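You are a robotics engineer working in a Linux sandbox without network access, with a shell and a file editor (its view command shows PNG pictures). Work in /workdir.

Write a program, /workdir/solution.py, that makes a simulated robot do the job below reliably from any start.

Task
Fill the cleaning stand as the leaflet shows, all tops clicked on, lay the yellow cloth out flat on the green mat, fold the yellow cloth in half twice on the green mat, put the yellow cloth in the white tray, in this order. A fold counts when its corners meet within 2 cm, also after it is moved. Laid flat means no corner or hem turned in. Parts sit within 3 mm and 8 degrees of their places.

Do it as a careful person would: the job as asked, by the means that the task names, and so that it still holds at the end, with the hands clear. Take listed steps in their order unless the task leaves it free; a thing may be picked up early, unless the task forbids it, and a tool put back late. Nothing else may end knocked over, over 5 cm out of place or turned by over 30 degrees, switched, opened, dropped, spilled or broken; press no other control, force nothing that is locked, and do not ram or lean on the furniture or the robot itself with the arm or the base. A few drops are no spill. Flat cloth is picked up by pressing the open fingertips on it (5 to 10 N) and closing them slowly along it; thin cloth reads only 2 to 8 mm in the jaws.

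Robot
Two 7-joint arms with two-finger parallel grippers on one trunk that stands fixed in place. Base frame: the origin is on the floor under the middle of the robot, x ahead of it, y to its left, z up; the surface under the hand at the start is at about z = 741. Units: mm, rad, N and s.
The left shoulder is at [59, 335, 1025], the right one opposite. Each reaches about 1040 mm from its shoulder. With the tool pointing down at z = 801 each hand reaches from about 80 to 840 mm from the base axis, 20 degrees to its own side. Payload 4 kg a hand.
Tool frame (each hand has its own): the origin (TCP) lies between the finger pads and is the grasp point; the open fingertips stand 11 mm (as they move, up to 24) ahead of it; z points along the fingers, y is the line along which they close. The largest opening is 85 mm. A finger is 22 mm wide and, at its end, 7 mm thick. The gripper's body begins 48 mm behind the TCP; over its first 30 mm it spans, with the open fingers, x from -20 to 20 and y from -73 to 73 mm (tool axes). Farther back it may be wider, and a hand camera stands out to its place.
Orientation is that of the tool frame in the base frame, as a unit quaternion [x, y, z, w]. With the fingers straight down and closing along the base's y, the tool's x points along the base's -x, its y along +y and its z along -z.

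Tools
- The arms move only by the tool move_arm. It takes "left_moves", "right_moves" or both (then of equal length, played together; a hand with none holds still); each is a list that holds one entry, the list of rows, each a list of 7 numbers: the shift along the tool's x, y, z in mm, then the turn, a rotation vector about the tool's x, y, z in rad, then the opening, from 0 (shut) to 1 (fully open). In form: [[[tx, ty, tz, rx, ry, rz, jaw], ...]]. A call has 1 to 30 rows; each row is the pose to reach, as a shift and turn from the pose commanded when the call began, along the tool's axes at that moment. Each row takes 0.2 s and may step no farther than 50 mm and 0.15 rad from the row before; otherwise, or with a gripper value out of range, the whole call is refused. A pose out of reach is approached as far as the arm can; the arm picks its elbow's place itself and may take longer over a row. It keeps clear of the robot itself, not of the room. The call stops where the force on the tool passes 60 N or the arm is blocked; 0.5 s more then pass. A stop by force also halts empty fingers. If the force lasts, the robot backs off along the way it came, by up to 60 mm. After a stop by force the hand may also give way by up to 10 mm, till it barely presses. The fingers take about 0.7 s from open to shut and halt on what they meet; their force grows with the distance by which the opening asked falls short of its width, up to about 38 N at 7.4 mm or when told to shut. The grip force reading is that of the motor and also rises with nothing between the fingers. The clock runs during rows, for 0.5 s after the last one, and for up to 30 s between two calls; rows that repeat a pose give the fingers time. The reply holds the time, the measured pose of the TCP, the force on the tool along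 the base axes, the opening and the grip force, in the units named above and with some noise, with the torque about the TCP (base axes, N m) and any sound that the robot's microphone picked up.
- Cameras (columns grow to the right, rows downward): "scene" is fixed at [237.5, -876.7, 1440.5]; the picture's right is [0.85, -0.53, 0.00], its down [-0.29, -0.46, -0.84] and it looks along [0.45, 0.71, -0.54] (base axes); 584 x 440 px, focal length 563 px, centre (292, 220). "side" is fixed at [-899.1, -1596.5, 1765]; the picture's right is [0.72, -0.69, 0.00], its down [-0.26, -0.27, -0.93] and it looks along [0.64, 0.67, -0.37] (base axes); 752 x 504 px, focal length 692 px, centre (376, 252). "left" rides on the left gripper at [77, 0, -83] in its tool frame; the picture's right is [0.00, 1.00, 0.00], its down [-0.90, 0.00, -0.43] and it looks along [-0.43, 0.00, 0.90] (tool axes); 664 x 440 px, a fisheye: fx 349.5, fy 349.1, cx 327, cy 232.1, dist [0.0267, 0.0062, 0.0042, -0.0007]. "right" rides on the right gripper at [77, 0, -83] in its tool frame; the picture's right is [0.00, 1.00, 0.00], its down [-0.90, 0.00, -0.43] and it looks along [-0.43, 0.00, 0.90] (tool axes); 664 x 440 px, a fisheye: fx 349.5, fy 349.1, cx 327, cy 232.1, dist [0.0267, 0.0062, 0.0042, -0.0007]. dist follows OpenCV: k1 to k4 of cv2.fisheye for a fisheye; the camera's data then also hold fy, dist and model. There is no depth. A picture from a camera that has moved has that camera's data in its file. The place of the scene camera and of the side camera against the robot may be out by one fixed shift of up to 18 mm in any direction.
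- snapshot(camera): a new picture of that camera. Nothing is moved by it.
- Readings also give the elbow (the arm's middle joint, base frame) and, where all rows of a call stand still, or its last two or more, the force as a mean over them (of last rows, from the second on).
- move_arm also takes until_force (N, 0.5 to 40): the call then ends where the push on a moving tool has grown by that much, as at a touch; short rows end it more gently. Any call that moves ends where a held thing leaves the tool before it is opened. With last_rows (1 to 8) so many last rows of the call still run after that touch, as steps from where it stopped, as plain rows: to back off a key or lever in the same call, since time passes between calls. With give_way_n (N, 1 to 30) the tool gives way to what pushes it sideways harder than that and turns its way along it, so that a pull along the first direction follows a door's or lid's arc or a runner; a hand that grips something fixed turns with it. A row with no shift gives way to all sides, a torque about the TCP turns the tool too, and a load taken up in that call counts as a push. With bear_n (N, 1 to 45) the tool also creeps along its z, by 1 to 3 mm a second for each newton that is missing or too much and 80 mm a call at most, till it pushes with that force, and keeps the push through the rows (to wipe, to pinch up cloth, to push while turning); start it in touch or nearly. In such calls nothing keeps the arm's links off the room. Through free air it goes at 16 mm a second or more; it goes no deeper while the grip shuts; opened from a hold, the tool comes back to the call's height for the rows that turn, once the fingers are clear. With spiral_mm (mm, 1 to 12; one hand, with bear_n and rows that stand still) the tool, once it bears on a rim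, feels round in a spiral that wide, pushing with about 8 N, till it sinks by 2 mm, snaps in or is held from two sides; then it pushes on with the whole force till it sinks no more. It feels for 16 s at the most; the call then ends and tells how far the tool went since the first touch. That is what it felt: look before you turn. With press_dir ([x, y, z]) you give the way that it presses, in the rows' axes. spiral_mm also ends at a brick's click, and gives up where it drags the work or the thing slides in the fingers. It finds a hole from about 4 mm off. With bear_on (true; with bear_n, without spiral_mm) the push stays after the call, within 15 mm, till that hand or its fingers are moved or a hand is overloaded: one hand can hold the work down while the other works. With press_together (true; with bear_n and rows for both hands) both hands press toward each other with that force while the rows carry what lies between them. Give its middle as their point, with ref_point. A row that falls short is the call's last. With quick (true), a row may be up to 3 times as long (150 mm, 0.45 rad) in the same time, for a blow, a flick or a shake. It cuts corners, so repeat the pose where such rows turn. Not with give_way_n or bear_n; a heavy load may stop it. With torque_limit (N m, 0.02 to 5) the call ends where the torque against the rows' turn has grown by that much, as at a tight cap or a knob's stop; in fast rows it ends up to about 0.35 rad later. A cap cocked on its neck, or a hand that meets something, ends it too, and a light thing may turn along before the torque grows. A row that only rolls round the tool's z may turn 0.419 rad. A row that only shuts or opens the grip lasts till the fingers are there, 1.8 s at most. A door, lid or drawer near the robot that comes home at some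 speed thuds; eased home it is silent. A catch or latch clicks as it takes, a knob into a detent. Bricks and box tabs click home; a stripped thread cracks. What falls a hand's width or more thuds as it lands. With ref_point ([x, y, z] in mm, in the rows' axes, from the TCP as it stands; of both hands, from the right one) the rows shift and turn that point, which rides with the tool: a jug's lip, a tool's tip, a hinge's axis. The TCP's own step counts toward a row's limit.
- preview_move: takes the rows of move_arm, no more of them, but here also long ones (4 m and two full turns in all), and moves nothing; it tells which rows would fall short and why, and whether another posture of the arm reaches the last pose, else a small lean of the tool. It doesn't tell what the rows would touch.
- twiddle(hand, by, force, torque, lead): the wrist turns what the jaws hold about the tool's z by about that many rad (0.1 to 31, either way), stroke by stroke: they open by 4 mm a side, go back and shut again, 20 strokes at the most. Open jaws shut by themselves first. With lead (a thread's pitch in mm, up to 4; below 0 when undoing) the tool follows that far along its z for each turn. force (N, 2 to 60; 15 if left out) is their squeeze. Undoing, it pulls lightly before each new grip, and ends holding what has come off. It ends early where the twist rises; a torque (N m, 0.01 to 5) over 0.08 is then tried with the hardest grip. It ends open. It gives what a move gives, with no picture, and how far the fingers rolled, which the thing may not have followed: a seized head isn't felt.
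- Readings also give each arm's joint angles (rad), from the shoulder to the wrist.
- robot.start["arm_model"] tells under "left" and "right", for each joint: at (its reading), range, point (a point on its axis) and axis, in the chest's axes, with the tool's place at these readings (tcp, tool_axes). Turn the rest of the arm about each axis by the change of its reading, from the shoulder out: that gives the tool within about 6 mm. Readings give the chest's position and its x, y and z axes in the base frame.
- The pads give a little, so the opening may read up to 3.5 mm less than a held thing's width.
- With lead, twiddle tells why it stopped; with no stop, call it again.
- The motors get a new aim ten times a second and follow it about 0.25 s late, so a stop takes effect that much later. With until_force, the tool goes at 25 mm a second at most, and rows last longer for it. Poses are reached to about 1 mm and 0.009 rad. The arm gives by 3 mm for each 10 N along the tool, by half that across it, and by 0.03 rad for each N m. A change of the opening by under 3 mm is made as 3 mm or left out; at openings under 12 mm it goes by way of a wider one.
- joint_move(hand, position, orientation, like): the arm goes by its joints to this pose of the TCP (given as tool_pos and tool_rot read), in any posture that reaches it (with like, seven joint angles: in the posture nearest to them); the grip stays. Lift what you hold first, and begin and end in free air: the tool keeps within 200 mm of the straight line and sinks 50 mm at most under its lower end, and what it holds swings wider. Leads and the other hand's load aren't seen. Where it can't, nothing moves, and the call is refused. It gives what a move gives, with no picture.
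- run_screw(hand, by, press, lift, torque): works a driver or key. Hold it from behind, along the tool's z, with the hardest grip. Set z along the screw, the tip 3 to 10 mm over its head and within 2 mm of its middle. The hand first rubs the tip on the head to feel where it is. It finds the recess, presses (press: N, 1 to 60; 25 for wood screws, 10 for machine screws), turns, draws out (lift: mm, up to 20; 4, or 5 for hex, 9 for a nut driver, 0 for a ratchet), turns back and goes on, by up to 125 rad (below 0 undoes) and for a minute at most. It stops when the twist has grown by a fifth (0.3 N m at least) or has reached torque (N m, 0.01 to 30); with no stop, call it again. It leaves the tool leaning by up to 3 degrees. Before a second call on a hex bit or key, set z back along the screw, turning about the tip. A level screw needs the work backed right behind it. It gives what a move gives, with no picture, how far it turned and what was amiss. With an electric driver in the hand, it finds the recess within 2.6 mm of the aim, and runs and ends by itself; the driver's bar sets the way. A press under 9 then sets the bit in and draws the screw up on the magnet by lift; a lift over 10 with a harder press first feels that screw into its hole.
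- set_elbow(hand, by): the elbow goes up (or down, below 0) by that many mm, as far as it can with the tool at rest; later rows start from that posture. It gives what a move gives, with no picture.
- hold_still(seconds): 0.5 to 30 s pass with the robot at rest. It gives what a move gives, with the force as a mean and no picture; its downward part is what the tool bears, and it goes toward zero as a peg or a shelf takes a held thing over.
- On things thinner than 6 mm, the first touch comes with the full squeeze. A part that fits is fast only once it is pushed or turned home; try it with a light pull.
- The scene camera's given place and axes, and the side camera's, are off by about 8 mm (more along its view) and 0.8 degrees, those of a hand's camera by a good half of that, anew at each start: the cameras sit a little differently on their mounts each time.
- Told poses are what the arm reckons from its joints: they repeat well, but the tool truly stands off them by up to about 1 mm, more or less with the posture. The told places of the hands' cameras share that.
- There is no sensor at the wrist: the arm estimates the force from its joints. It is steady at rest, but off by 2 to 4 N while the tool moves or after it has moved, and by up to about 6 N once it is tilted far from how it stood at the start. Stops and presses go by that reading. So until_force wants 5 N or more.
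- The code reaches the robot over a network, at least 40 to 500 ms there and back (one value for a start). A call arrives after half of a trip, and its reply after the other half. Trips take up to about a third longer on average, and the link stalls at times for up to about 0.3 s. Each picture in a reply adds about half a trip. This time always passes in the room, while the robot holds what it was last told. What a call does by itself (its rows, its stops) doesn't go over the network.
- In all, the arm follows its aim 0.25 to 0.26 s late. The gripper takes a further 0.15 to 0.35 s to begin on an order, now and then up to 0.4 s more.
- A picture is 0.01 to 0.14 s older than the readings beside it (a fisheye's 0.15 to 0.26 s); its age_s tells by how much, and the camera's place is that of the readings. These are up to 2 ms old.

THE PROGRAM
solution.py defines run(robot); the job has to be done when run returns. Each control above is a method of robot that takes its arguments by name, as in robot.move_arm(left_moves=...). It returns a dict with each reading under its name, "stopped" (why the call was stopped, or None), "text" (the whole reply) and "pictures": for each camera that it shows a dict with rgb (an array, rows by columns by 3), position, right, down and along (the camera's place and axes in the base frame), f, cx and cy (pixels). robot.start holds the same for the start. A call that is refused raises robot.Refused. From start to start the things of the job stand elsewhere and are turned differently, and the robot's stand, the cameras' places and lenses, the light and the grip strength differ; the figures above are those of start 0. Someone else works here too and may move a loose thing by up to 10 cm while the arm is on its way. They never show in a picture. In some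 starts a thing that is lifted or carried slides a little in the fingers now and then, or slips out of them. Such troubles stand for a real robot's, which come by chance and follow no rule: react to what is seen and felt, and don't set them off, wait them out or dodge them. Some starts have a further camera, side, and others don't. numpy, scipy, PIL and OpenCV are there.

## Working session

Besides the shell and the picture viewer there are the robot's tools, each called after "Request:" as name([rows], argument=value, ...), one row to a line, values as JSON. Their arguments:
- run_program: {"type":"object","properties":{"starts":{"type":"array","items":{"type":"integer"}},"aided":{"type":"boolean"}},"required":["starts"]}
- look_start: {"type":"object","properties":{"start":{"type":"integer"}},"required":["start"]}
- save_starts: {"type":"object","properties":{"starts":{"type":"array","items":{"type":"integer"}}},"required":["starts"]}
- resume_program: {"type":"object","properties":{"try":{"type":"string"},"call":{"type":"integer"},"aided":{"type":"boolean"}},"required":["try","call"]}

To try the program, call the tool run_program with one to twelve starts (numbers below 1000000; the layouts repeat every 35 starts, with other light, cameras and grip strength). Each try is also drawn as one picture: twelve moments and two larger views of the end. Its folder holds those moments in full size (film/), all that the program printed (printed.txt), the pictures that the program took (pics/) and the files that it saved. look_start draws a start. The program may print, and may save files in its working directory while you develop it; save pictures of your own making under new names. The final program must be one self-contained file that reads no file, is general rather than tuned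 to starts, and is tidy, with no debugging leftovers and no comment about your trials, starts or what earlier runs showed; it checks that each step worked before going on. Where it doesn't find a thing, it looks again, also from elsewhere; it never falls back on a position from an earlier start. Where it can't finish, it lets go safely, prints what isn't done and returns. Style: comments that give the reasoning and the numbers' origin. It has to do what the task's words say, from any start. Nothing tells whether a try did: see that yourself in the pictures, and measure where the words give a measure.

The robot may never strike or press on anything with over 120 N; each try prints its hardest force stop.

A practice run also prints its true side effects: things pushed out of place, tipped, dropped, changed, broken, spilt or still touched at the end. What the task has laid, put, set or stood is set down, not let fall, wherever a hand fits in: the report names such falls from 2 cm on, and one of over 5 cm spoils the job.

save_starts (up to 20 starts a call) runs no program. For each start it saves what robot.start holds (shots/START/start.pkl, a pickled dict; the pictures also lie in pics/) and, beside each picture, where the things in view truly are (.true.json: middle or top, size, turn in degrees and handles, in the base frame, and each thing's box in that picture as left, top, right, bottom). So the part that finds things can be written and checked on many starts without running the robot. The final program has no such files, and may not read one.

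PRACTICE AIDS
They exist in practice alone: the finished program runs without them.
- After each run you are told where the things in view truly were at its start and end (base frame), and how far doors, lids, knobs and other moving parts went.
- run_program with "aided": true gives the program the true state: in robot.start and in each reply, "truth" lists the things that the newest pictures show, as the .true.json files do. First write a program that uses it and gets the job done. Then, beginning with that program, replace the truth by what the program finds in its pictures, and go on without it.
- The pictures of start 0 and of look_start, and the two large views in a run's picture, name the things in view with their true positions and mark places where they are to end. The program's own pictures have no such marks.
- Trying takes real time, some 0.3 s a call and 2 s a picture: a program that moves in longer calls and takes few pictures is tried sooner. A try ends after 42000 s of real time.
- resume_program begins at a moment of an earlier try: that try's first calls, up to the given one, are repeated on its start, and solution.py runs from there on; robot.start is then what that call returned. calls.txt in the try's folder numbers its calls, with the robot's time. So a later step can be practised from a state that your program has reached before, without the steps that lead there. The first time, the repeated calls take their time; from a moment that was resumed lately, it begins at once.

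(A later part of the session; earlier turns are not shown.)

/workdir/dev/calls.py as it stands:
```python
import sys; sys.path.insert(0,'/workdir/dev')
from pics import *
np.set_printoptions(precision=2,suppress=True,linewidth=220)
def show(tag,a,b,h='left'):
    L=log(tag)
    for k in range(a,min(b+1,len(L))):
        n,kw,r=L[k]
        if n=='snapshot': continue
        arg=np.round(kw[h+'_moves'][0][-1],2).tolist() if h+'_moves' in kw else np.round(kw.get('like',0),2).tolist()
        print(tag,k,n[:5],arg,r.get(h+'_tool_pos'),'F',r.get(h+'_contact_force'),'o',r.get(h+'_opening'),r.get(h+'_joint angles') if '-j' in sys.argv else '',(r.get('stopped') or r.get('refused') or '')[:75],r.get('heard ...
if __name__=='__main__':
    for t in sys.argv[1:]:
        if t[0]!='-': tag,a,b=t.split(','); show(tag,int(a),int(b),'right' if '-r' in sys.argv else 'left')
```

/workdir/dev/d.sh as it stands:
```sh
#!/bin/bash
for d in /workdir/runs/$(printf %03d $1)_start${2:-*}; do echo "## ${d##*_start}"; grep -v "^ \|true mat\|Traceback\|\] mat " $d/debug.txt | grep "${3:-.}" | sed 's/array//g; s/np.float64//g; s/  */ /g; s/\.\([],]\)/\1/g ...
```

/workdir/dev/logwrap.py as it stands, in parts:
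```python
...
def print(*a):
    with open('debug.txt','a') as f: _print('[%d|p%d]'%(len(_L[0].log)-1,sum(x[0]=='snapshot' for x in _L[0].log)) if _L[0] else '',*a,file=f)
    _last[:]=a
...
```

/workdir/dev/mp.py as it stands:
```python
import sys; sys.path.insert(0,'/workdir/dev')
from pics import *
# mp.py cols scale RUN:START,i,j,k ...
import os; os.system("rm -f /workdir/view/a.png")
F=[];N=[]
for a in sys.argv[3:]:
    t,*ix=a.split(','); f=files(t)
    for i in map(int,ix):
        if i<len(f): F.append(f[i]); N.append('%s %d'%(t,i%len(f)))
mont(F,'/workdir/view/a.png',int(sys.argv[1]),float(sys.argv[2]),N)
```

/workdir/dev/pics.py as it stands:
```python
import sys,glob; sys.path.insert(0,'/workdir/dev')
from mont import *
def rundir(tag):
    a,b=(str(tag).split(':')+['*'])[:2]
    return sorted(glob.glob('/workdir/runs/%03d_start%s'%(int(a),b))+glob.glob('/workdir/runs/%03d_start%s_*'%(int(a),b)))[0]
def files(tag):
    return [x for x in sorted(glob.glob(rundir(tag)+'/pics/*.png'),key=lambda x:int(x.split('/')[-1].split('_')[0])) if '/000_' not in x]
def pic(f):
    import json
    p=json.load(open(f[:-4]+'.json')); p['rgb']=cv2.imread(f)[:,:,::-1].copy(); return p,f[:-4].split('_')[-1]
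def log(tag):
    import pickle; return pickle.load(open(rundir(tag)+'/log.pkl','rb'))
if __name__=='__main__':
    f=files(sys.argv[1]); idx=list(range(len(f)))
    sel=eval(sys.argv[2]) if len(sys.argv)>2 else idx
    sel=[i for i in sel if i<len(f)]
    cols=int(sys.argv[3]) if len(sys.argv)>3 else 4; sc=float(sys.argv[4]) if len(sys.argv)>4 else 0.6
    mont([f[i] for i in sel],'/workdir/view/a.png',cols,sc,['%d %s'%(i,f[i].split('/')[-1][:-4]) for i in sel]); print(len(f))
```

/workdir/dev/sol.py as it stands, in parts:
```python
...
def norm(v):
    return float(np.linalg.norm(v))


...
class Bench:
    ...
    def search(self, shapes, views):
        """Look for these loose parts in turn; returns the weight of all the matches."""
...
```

View /workdir/view/b.png

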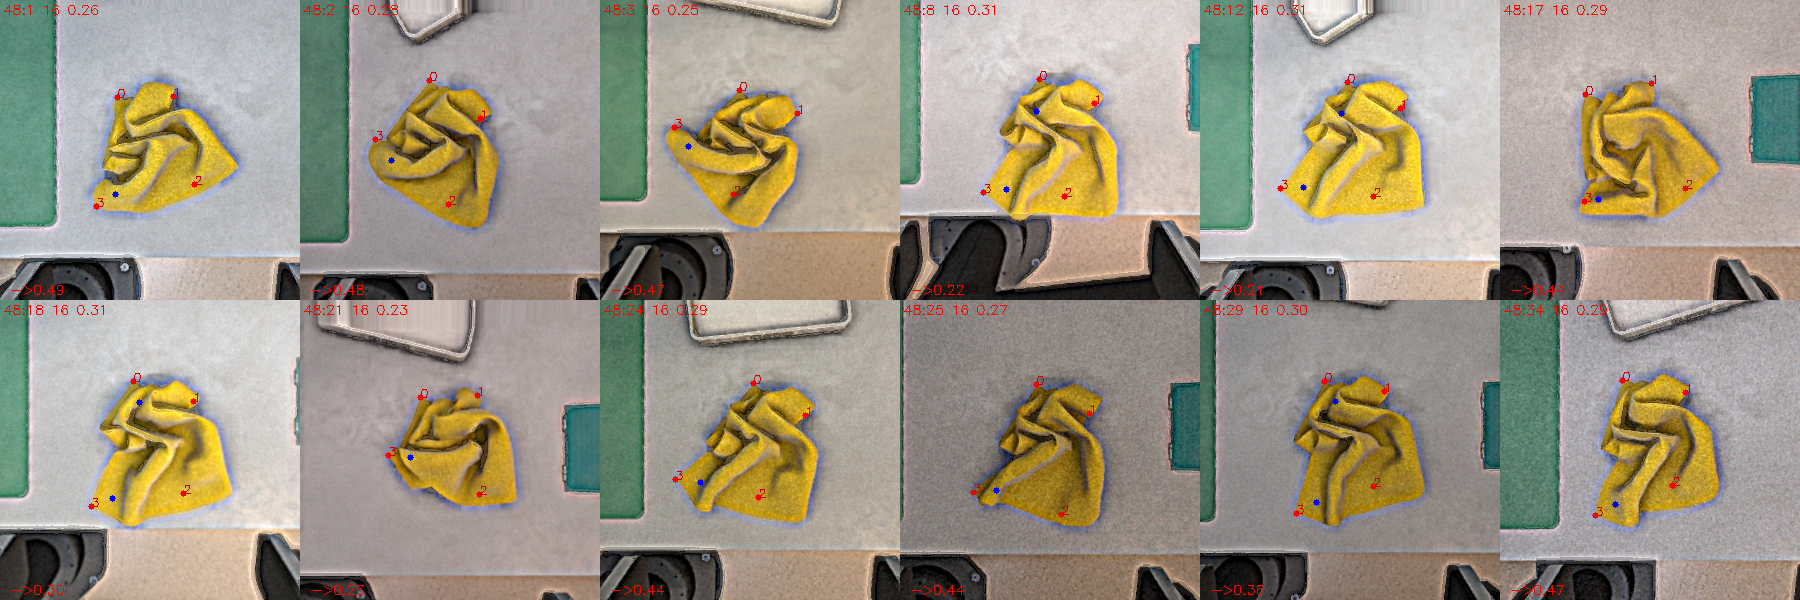

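View /workdir/view/a.png

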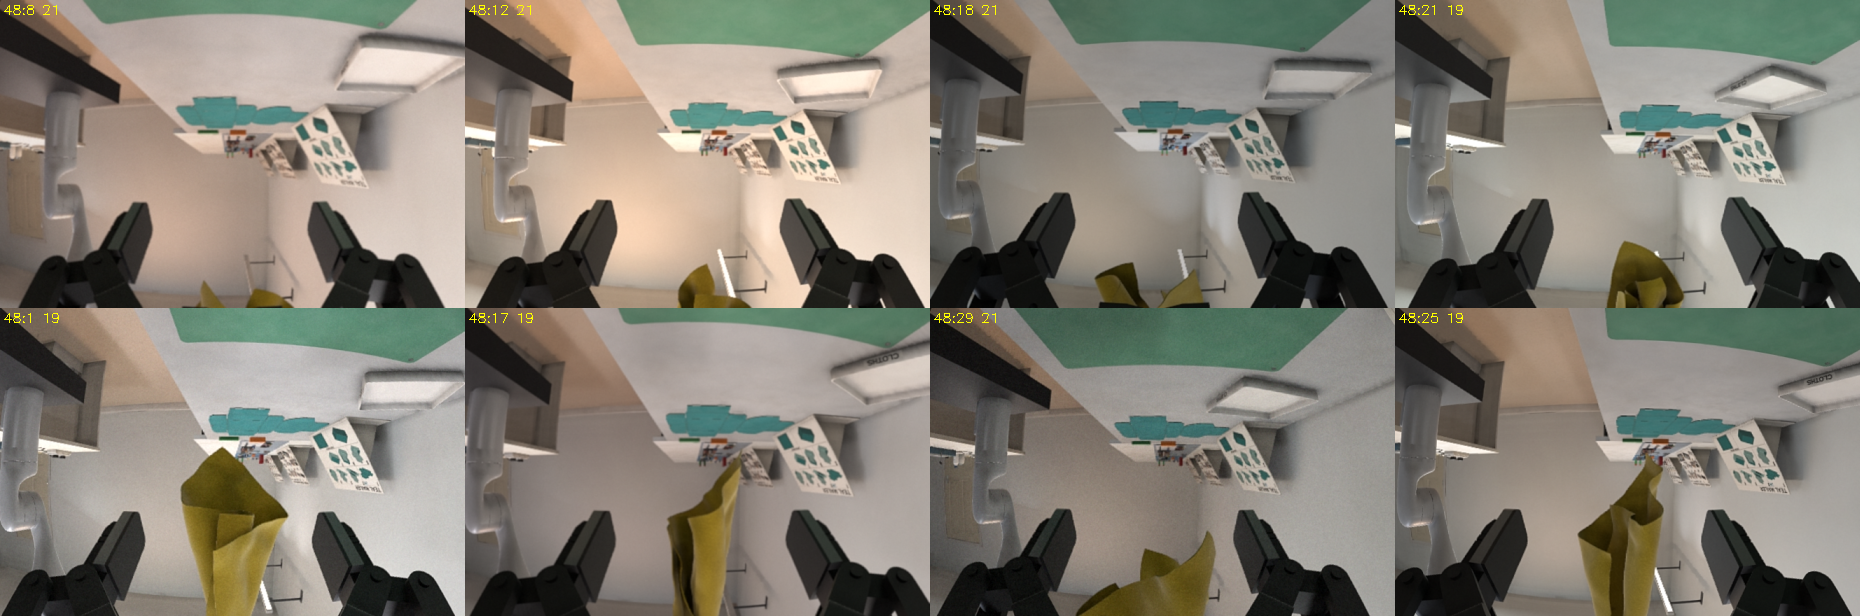

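```bash
cd /workdir
for s in 24 21 3 17 25; do dev/d.sh 48 $s "tray (\|tail\|CLOTH tow\|edge pin" 200 | tail -n +3 | head -5; done; cd dev; python3 top.py 6 300 48:1,48,55 48:29,52,59 48:25,52,60 48:24,52,60 48:21,101 48:3,143,151 48:17,63; cp ../view/a.png ../view/b.png; python3 mp.py 4 0.7 48:1,49,50,51,52 48:25,60 48:17,63 48:24,58 48:3,149
```

```text
[212|p52] tray (np.float32(0.8773333), ([ 161, -369, 0]), (0.11460183660255252)) [ 756.77 -470.15 739.06] 2.322918405559938
[224|p54] edge pinched 3.0 [-110.41 -86.55 1.4 ]
[228|p56] CLOTH tow [ 201. -400. 43] 3.0 [[55, -374, 32], [48, -353, 33], [50, -353, 35], [53, -373, 34]] 0.23 t 661.0
[229|p57] tail [ 7.16 -354.93 0. ] 198.73683037447597 [-133.36 -71.11 -38.43 25.37] [ 0.12 -0.02 -0.99]
[231|p58] CLOTH tow [ 207. -405. 22] 3.0 [[60, -370, 25], [53, -349, 26], [55, -350, 28], [57, -370, 26]] 0.24 t 664.8
[361|p93] tray (np.float32(0.91456354), ([ 186.5, -355.5, 0. ]), (-0.2453981633974478)) [ 896.43 -335.01 736.99] -10.205915119387031
[373|p95] edge pinched 4.0 [-101.05 -84.08 3.15]
[377|p97] CLOTH tow [ 212. -398. 44] 4.0 [[107, -269, 12], [117, -272, 11], [118, -280, 10], [108, -266, 12]] 0.25 t 976.9
[378|p98] tail [ 100.31 -275.49 0. ] 165.72358493033548 [-133.53 -63.02 -59.06 11.41] [ 0.46 -0.02 -0.89]
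[380|p99] CLOTH tow [ 216. -406. 22] 4.0 [[107, -271, 13], [116, -274, 11], [118, -281, 10], [108, -268, 13]] 0.26 t 979.0
[577|p143] tray (np.float32(0.8735975), ([ 171.5, -376.5, 0. ]), (-0.18539816339744775)) [ 873.97 -298.75 733.5 ] -5.414025080343914
[589|p145] edge pinched 3.6 [-90.37 -87.03 2.15]
[593|p147] CLOTH tow [ 200. -417. 43] 3.6 [[79, -321, 10], [79, -317, 10], [82, -305, 12], [81, -304, 3]] 0.24 t 1524.1
[594|p148] tail [ 73.11 -300.03 0. ] 172.3012039638087 [-134.57 -69.31 -55.62 13.03] [ 0.39 -0. -0.92]
[596|p149] CLOTH tow [ 204. -425. 23] 3.2 [[79, -322, 9], [77, -319, 9], [82, -306, 10], [81, -304, 3]] 0.25 t 1526.2
[269|p55] tray (np.float32(0.76086587), ([ 288.5, -271.5, 0. ]), (-0.5453981633974481)) [ 924.92 -134.86 740.7 ] -24.748442618555078
[281|p57] edge pinched 2.1 [-100.85 -89.56 3.32]
[285|p59] CLOTH tow [ 300. -321. 43] 2.1 [[267, -164, 4], [276, -168, 7], [275, -172, 9], [265, -156, 3]] 0.25 t 850.6
[286|p60] tail [ 265.69 -155.17 0. ] 169.1599399665765 [-133.58 -35.53 -76.25 -2.09] [ 0.52 0.09 -0.85]
[288|p61] CLOTH tow [ 302. -327. 22] 2.1 [[268, -164, 4], [277, -168, 7], [276, -173, 9], [266, -156, 3]] 0.26 t 853.9
[212|p52] tray (np.float32(0.82058364), ([ 303.5, -277.5, 0. ]), (-0.42539816339744796)) [1021.41 -205.66 748.09] -20.38639362112274
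[224|p54] edge pinched 3.5 [-90.1 -85.55 3.14]
[229|p56] CLOTH tow [ 321. -324. 42] 3.5 [[285, -183, 5], [283, -174, 4], [280, -174, 7], [285, -178, 4]] 0.23 t 585.6
[230|p57] tail [ 281.83 -171.12 0. ] 158.0866743516117 [-130.82 -37.92 -69.37 -6.12] [ 0.79 0.06 -0.61]
[232|p58] CLOTH tow [ 324. -332. 22] 3.5 [[288, -188, 5], [287, -178, 4], [284, -178, 7], [289, -183, 4]] 0.24 t 587.7
```

View /workdir/view/b.png

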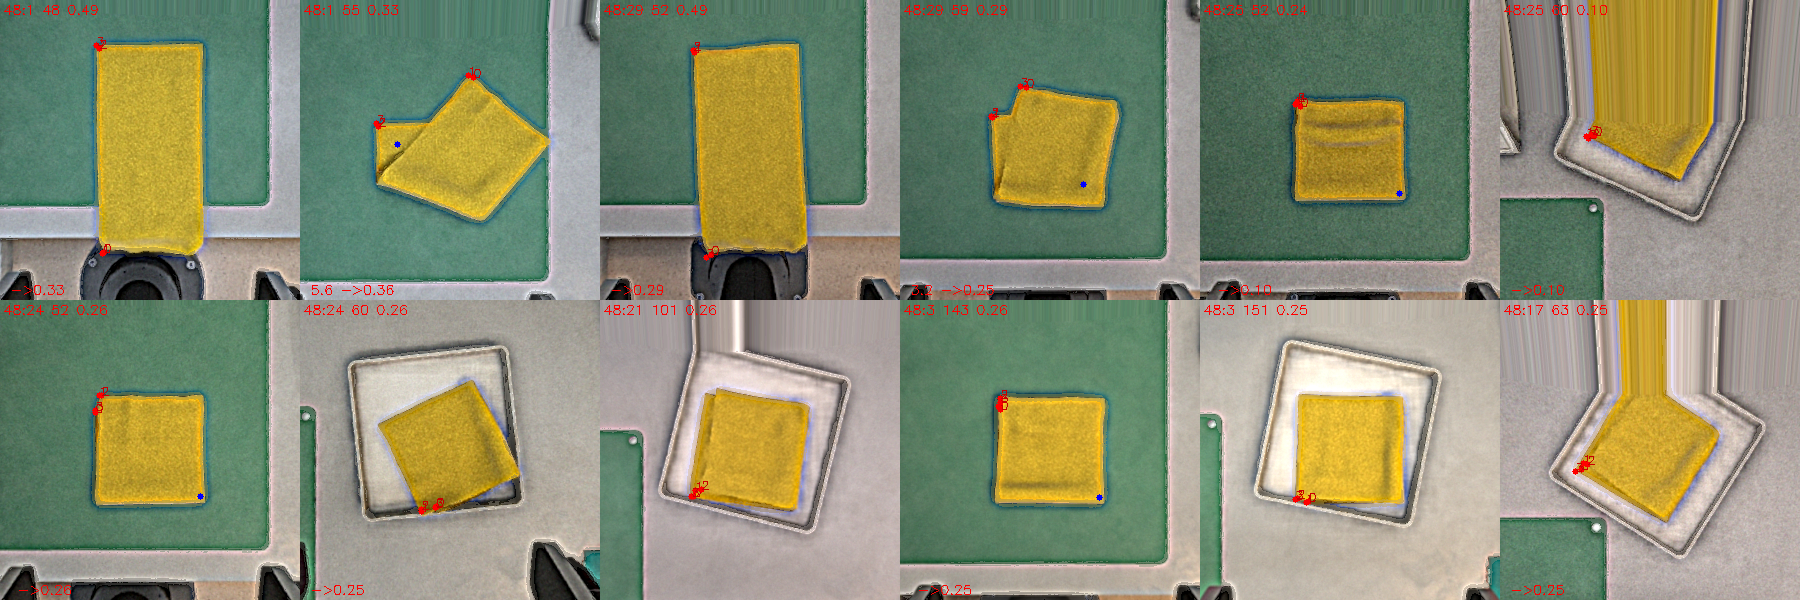

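View /workdir/view/a.png

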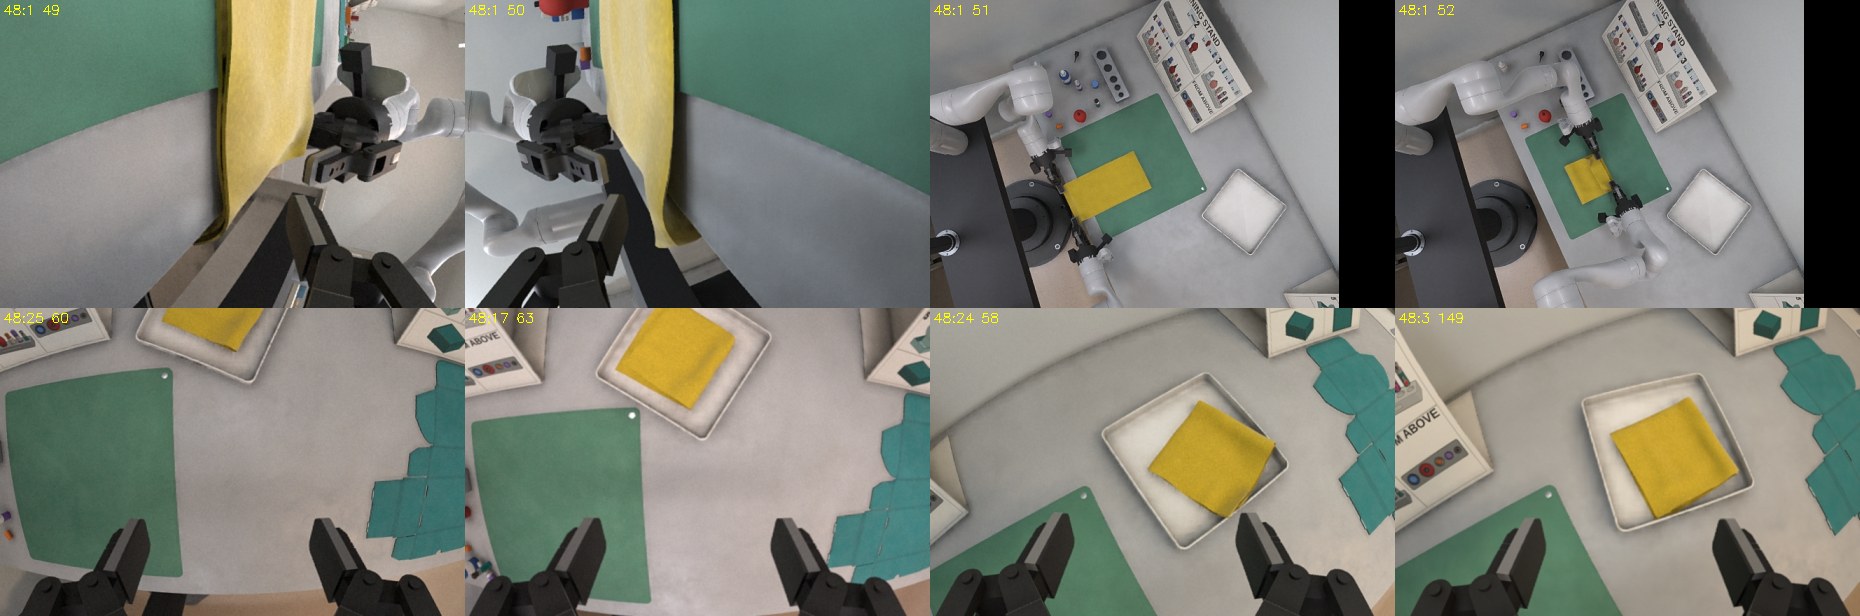

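```bash
cd /workdir; cat > dev/f2.py <<'E'
import sys,glob,re,ast,numpy as np
# f2.py RUN.. : fold 2 results
for r in sys.argv[1:]:
  for d in sorted(glob.glob('/workdir/runs/%03d_start*'%int(r))):
    L=open(d+'/debug.txt').read().split('\n')
    C=lambda l:np.array(ast.literal_eval(re.search(r'\[\[.*\]\]',l).group()))
    for n,l in enumerate(L):
        if 'CLOTH shut' in l:
            s=C(l); near=np.argsort(s[:,0])[:2]; far=np.argsort(s[:,0])[2:]
            o=[x for x in L[n+1:n+14] if 'CLOTH flipped' in x or 'CLOTH  [' in x][:2]
            R=[x for x in L[n+1:n+14] if 'rectangle?' in x][:1]
            f=[x for x in L[n+1:n+4] if '] flipped' in x]
            print(d[14:],l.split()[0],'near',s[near].tolist(),'far',s[far][:,:2].tolist(),*['| %s %s'%((C(x)[near].mean(0)-C(x)[far].mean(0)).round(),(C(x)[far].mean(0)-s[far].mean(0))[:2].round()) for x in o], 'spread %.0f'%max(np.linalg.norm(a-b) for a in C(o[-1]) for b in C(o[-1])) if o else '',R and R[0].split('?')[1][:16],f and re.findall(r'\[[ \d.-]+,([ \d.-]+),([ \d.-]+)\]',f[0]))
E
python3 dev/f2.py 47 48 | sed 's/  */ /g; s/\.\([] ]\)/\1/g'; grep -n "flipped" runs/048_start1/debug.txt | cut -c1-20; python3 dev/calls.py 48:1,208,215
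```

```text
047_start0 [91|p21] near [[-276, 35, 4], [-273, 34, 2]] far [[16, 44], [23, 42]] | [-2 -2 28] [0 0] | [-1 10 2] [0 0] spread 13 [ 1.26 11.93] 0 [(' -3.9', ' 3.6'), (' 4.1', ' 0.2')]
048_start1 [206|p52] near [[-270, 34, 0], [-268, 33, -1]] far [[17, 40], [22, 42]] | [ -6 -12 25] [0 0] | [ 68 -132 0] [0 0] spread 152 [51.59 55.8 ] 0 [(' -1.3', ' -0.6'), (' 3 ', ' 0 ')]
048_start17 [257|p52] near [[-270, 35, 2], [-269, 32, 0]] far [[18, 36], [23, 41]] | [-10 -8 26] [-0 0] | [ 0 -4 3] [-0 0] spread 9 [0.94 6.77] 0.9 [(' -2.9', ' 2.4'), (' 2.7', ' -0.7')]
048_start21 [349|p90] near [[-274, 35, 2], [-270, 29, -2]] far [[15, 40], [18, 37]] | [-8 -8 14] [0 0] | [-6 -2 3] [2 2] spread 11 [3.89 4.52] 0.9 [(' -2.4', ' 0.5'), (' 1.7', ' -2 ')]
048_start24 [200|p49] near [[-274, 33, 1], [-272, 29, -2]] far [[-6, 45], [-3, 45]] | [ 18 -18 26] [0 0] | [22 -8 -0] [0 0] spread 26 [5.5 6.5] 0.971 [(' 0.3', ' 0.9'), (' 0.1', ' 1.7')]
048_start25 [200|p49] near [[-270, 37, 3], [-270, 37, 2]] far [[14, 36], [24, 42]] | [ -4 -10 24] [1 1] | [2 3 3] [2 2] spread 8 [-7.5 7.5] 0.9 [(' -4.7', ' 0.4'), (' 0.5', ' -1.2')]
048_start29 [259|p56] near [[-278, 19, 0], [-275, 13, -4]] far [[-1, 45], [0, 47]] | [ 6 -21 20] [0 0] | [ 42 -44 -2] [ 0 -0] spread 64 [16.12 28.47] 0 [(' -5.8', ' 0.8'), (' 4.2', ' -1.3')]
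048_start3 [565|p140] near [[-266, 37, 3], [-266, 35, 1]] far [[17, 36], [20, 39]] | [-9 -9 25] [0 0] | [11 -1 6] [2 0] spread 20 [2.16 5.65] 0.9 [(' -2 ', ' -1.3'), (' 3.7', ' -0.8')]
62:[207|p52] flipped
63:[208|p53] CLOTH f
48:1 209 move_ [0.31, 19.74, -31.86, 0.0, -0.0, 0.0, 0.16] [637.4, 121.6, 773.0] F [-0.1, 0.3, -0.7] o 14.5   
48:1 210 move_ [0.23, -96.94, -130.13, 0.0, -0.0, 0.0, 0.16] [633.1, 155.7, 932.1] F [1.3, 2.4, 0.3] o 14.5   
48:1 211 joint [2.88, 0.15, 2.9, 2.04, -0.04, 1.24, 0.04] [299.2, 299.9, 1029.6] F [-0.7, -0.6, -1.5] o 14.5   
48:1 212 move_ [0.0, 0.0, 0.0, 0.0, 0.0, 0.0, 1.0] [299.3, 299.8, 1029.8] F [-0.7, -0.7, -1.8] o 85.1   
48:1 213 joint [0.37, 0.66, -0.1, 1.45, 0.98, 0.72, -1.48] [299.3, 299.9, 1029.8] F [-0.5, -0.7, -1.7] o 85.1   
48:1 214 move_ 0 [299.4, 299.8, 1029.8] F [-0.6, -0.7, -1.7] o 85.1   
```

```bash
cd /workdir/dev; python3 mp.py 3 0.9 48:24,46,47,50 48:29,53,54,57 ; cd ..; grep "CLOTH" runs/048_start24/debug.txt | sed -n '/p46/,/p53/p' | cut -c1-120; python3 dev/calls.py 48:24,193,203 | cut -c1-200;  python3 dev/calls.py 48:29,250,260 -r | cut -c1-200
```

```text
[190|p46] CLOTH  [[21, 42, 3], [-267, 38, -16], [-265, 33, -20], [25, 41, 0]] 0.51 t 543.6
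[200|p49] CLOTH shut [[-6, 45, 3], [-274, 33, 1], [-272, 29, -2], [-3, 45, 0]] 0.47 t 573.6
[202|p50] CLOTH flipped [[-6, 45, 3], [10, 30, 29], [16, 25, 26], [-3, 45, 0]] 0.25 t 580.7
[217|p53] CLOTH  [[-6, 45, 3], [18, 39, 0], [18, 36, 2], [-3, 45, 0]] 0.27 t 631.7
48:24 193 joint [0.36, 0.89, 0.45, 2.13, -1.54, 1.45, 1.4] [409.9, 39.7, 854.2] F [-0.8, -1.3, -1.3] o 85.1   
48:24 194 move_ [0.0, 0.0, 0.0, 0.0, 0.0, 0.0, 0.71] [409.8, 39.7, 854.1] F [-1.5, -1.2, -0.8] o 60.0   
48:24 195 move_ [-45.11, -48.19, 25.7, 0.0, -0.0, -0.0, 0.71] [364.6, 41.4, 800.1] F [0.7, -0.7, 1.4] o 60.0   
48:24 196 move_ [1.62, -17.16, 111.37, -0.0, 0.0, 0.0, 0.71] [359.2, -49.8, 734.3] F [-1.5, 0.5, 0.5] o 60.0   
48:24 199 move_ [-0.32, -1.5, -19.46, -0.0, 0.0, 0.0, 0.0] [360.1, -32.2, 741.3] F [-0.9, -3.0, -0.8] o 2.3   
48:24 201 move_ [273.46, 28.4, -6.97, 0.0, -0.39, 3.11, 0.0] [632.8, -57.7, 770.8] F [-0.6, 0.3, 0.9] o 2.3   
48:24 203 move_ [0.56, 20.32, -31.48, -0.0, -0.0, -0.0, 0.16] [634.6, -21.4, 776.9] F [-0.5, -2.8, -0.1] o 14.4   
48:29 250 joint [-0.28, 0.84, 0.34, 2.42, -1.22, 1.3, 1.75] [331.7, -197.4, 859.8] F [-3.2, 0.0, -3.0] o 84.8   
48:29 251 move_ [0.0, 0.0, 0.0, 0.0, 0.0, 0.0, 0.71] [331.6, -197.3, 859.8] F [-3.2, -0.1, -3.1] o 59.6   
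48:29 252 joint [0.17, 0.85, 0.41, 2.27, -1.37, 1.41, 1.56] [331.7, -197.3, 859.8] F [-3.2, -0.2, -3.4] o 59.6   
48:29 253 move_ 0 [331.6, -197.4, 859.8] F [-3.3, -0.2, -3.4] o 59.6   
48:29 254 move_ [-44.64, 49.69, 23.5, 0.0, 0.01, -0.0, 0.71] [286.6, -193.4, 805.2] F [-1.2, -1.1, -0.3] o 59.6   
48:29 255 move_ [-4.97, 16.79, 110.61, 0.0, -0.01, 0.0, 0.71] [292.1, -102.7, 740.2] F [-2.8, -1.3, -1.0] o 59.6   
48:29 258 move_ [0.28, 1.44, -19.28, 0.0, 0.0, 0.01, 0.0] [291.2, -118.4, 748.2] F [-2.0, 5.5, -3.1] o 2.0   
48:29 260 move_ [279.6, -34.32, 3.68, -0.06, 0.39, 3.09, 0.0] [570.8, -130.9, 776.2] F [-1.8, 4.2, -1.3] o 2.3   
```

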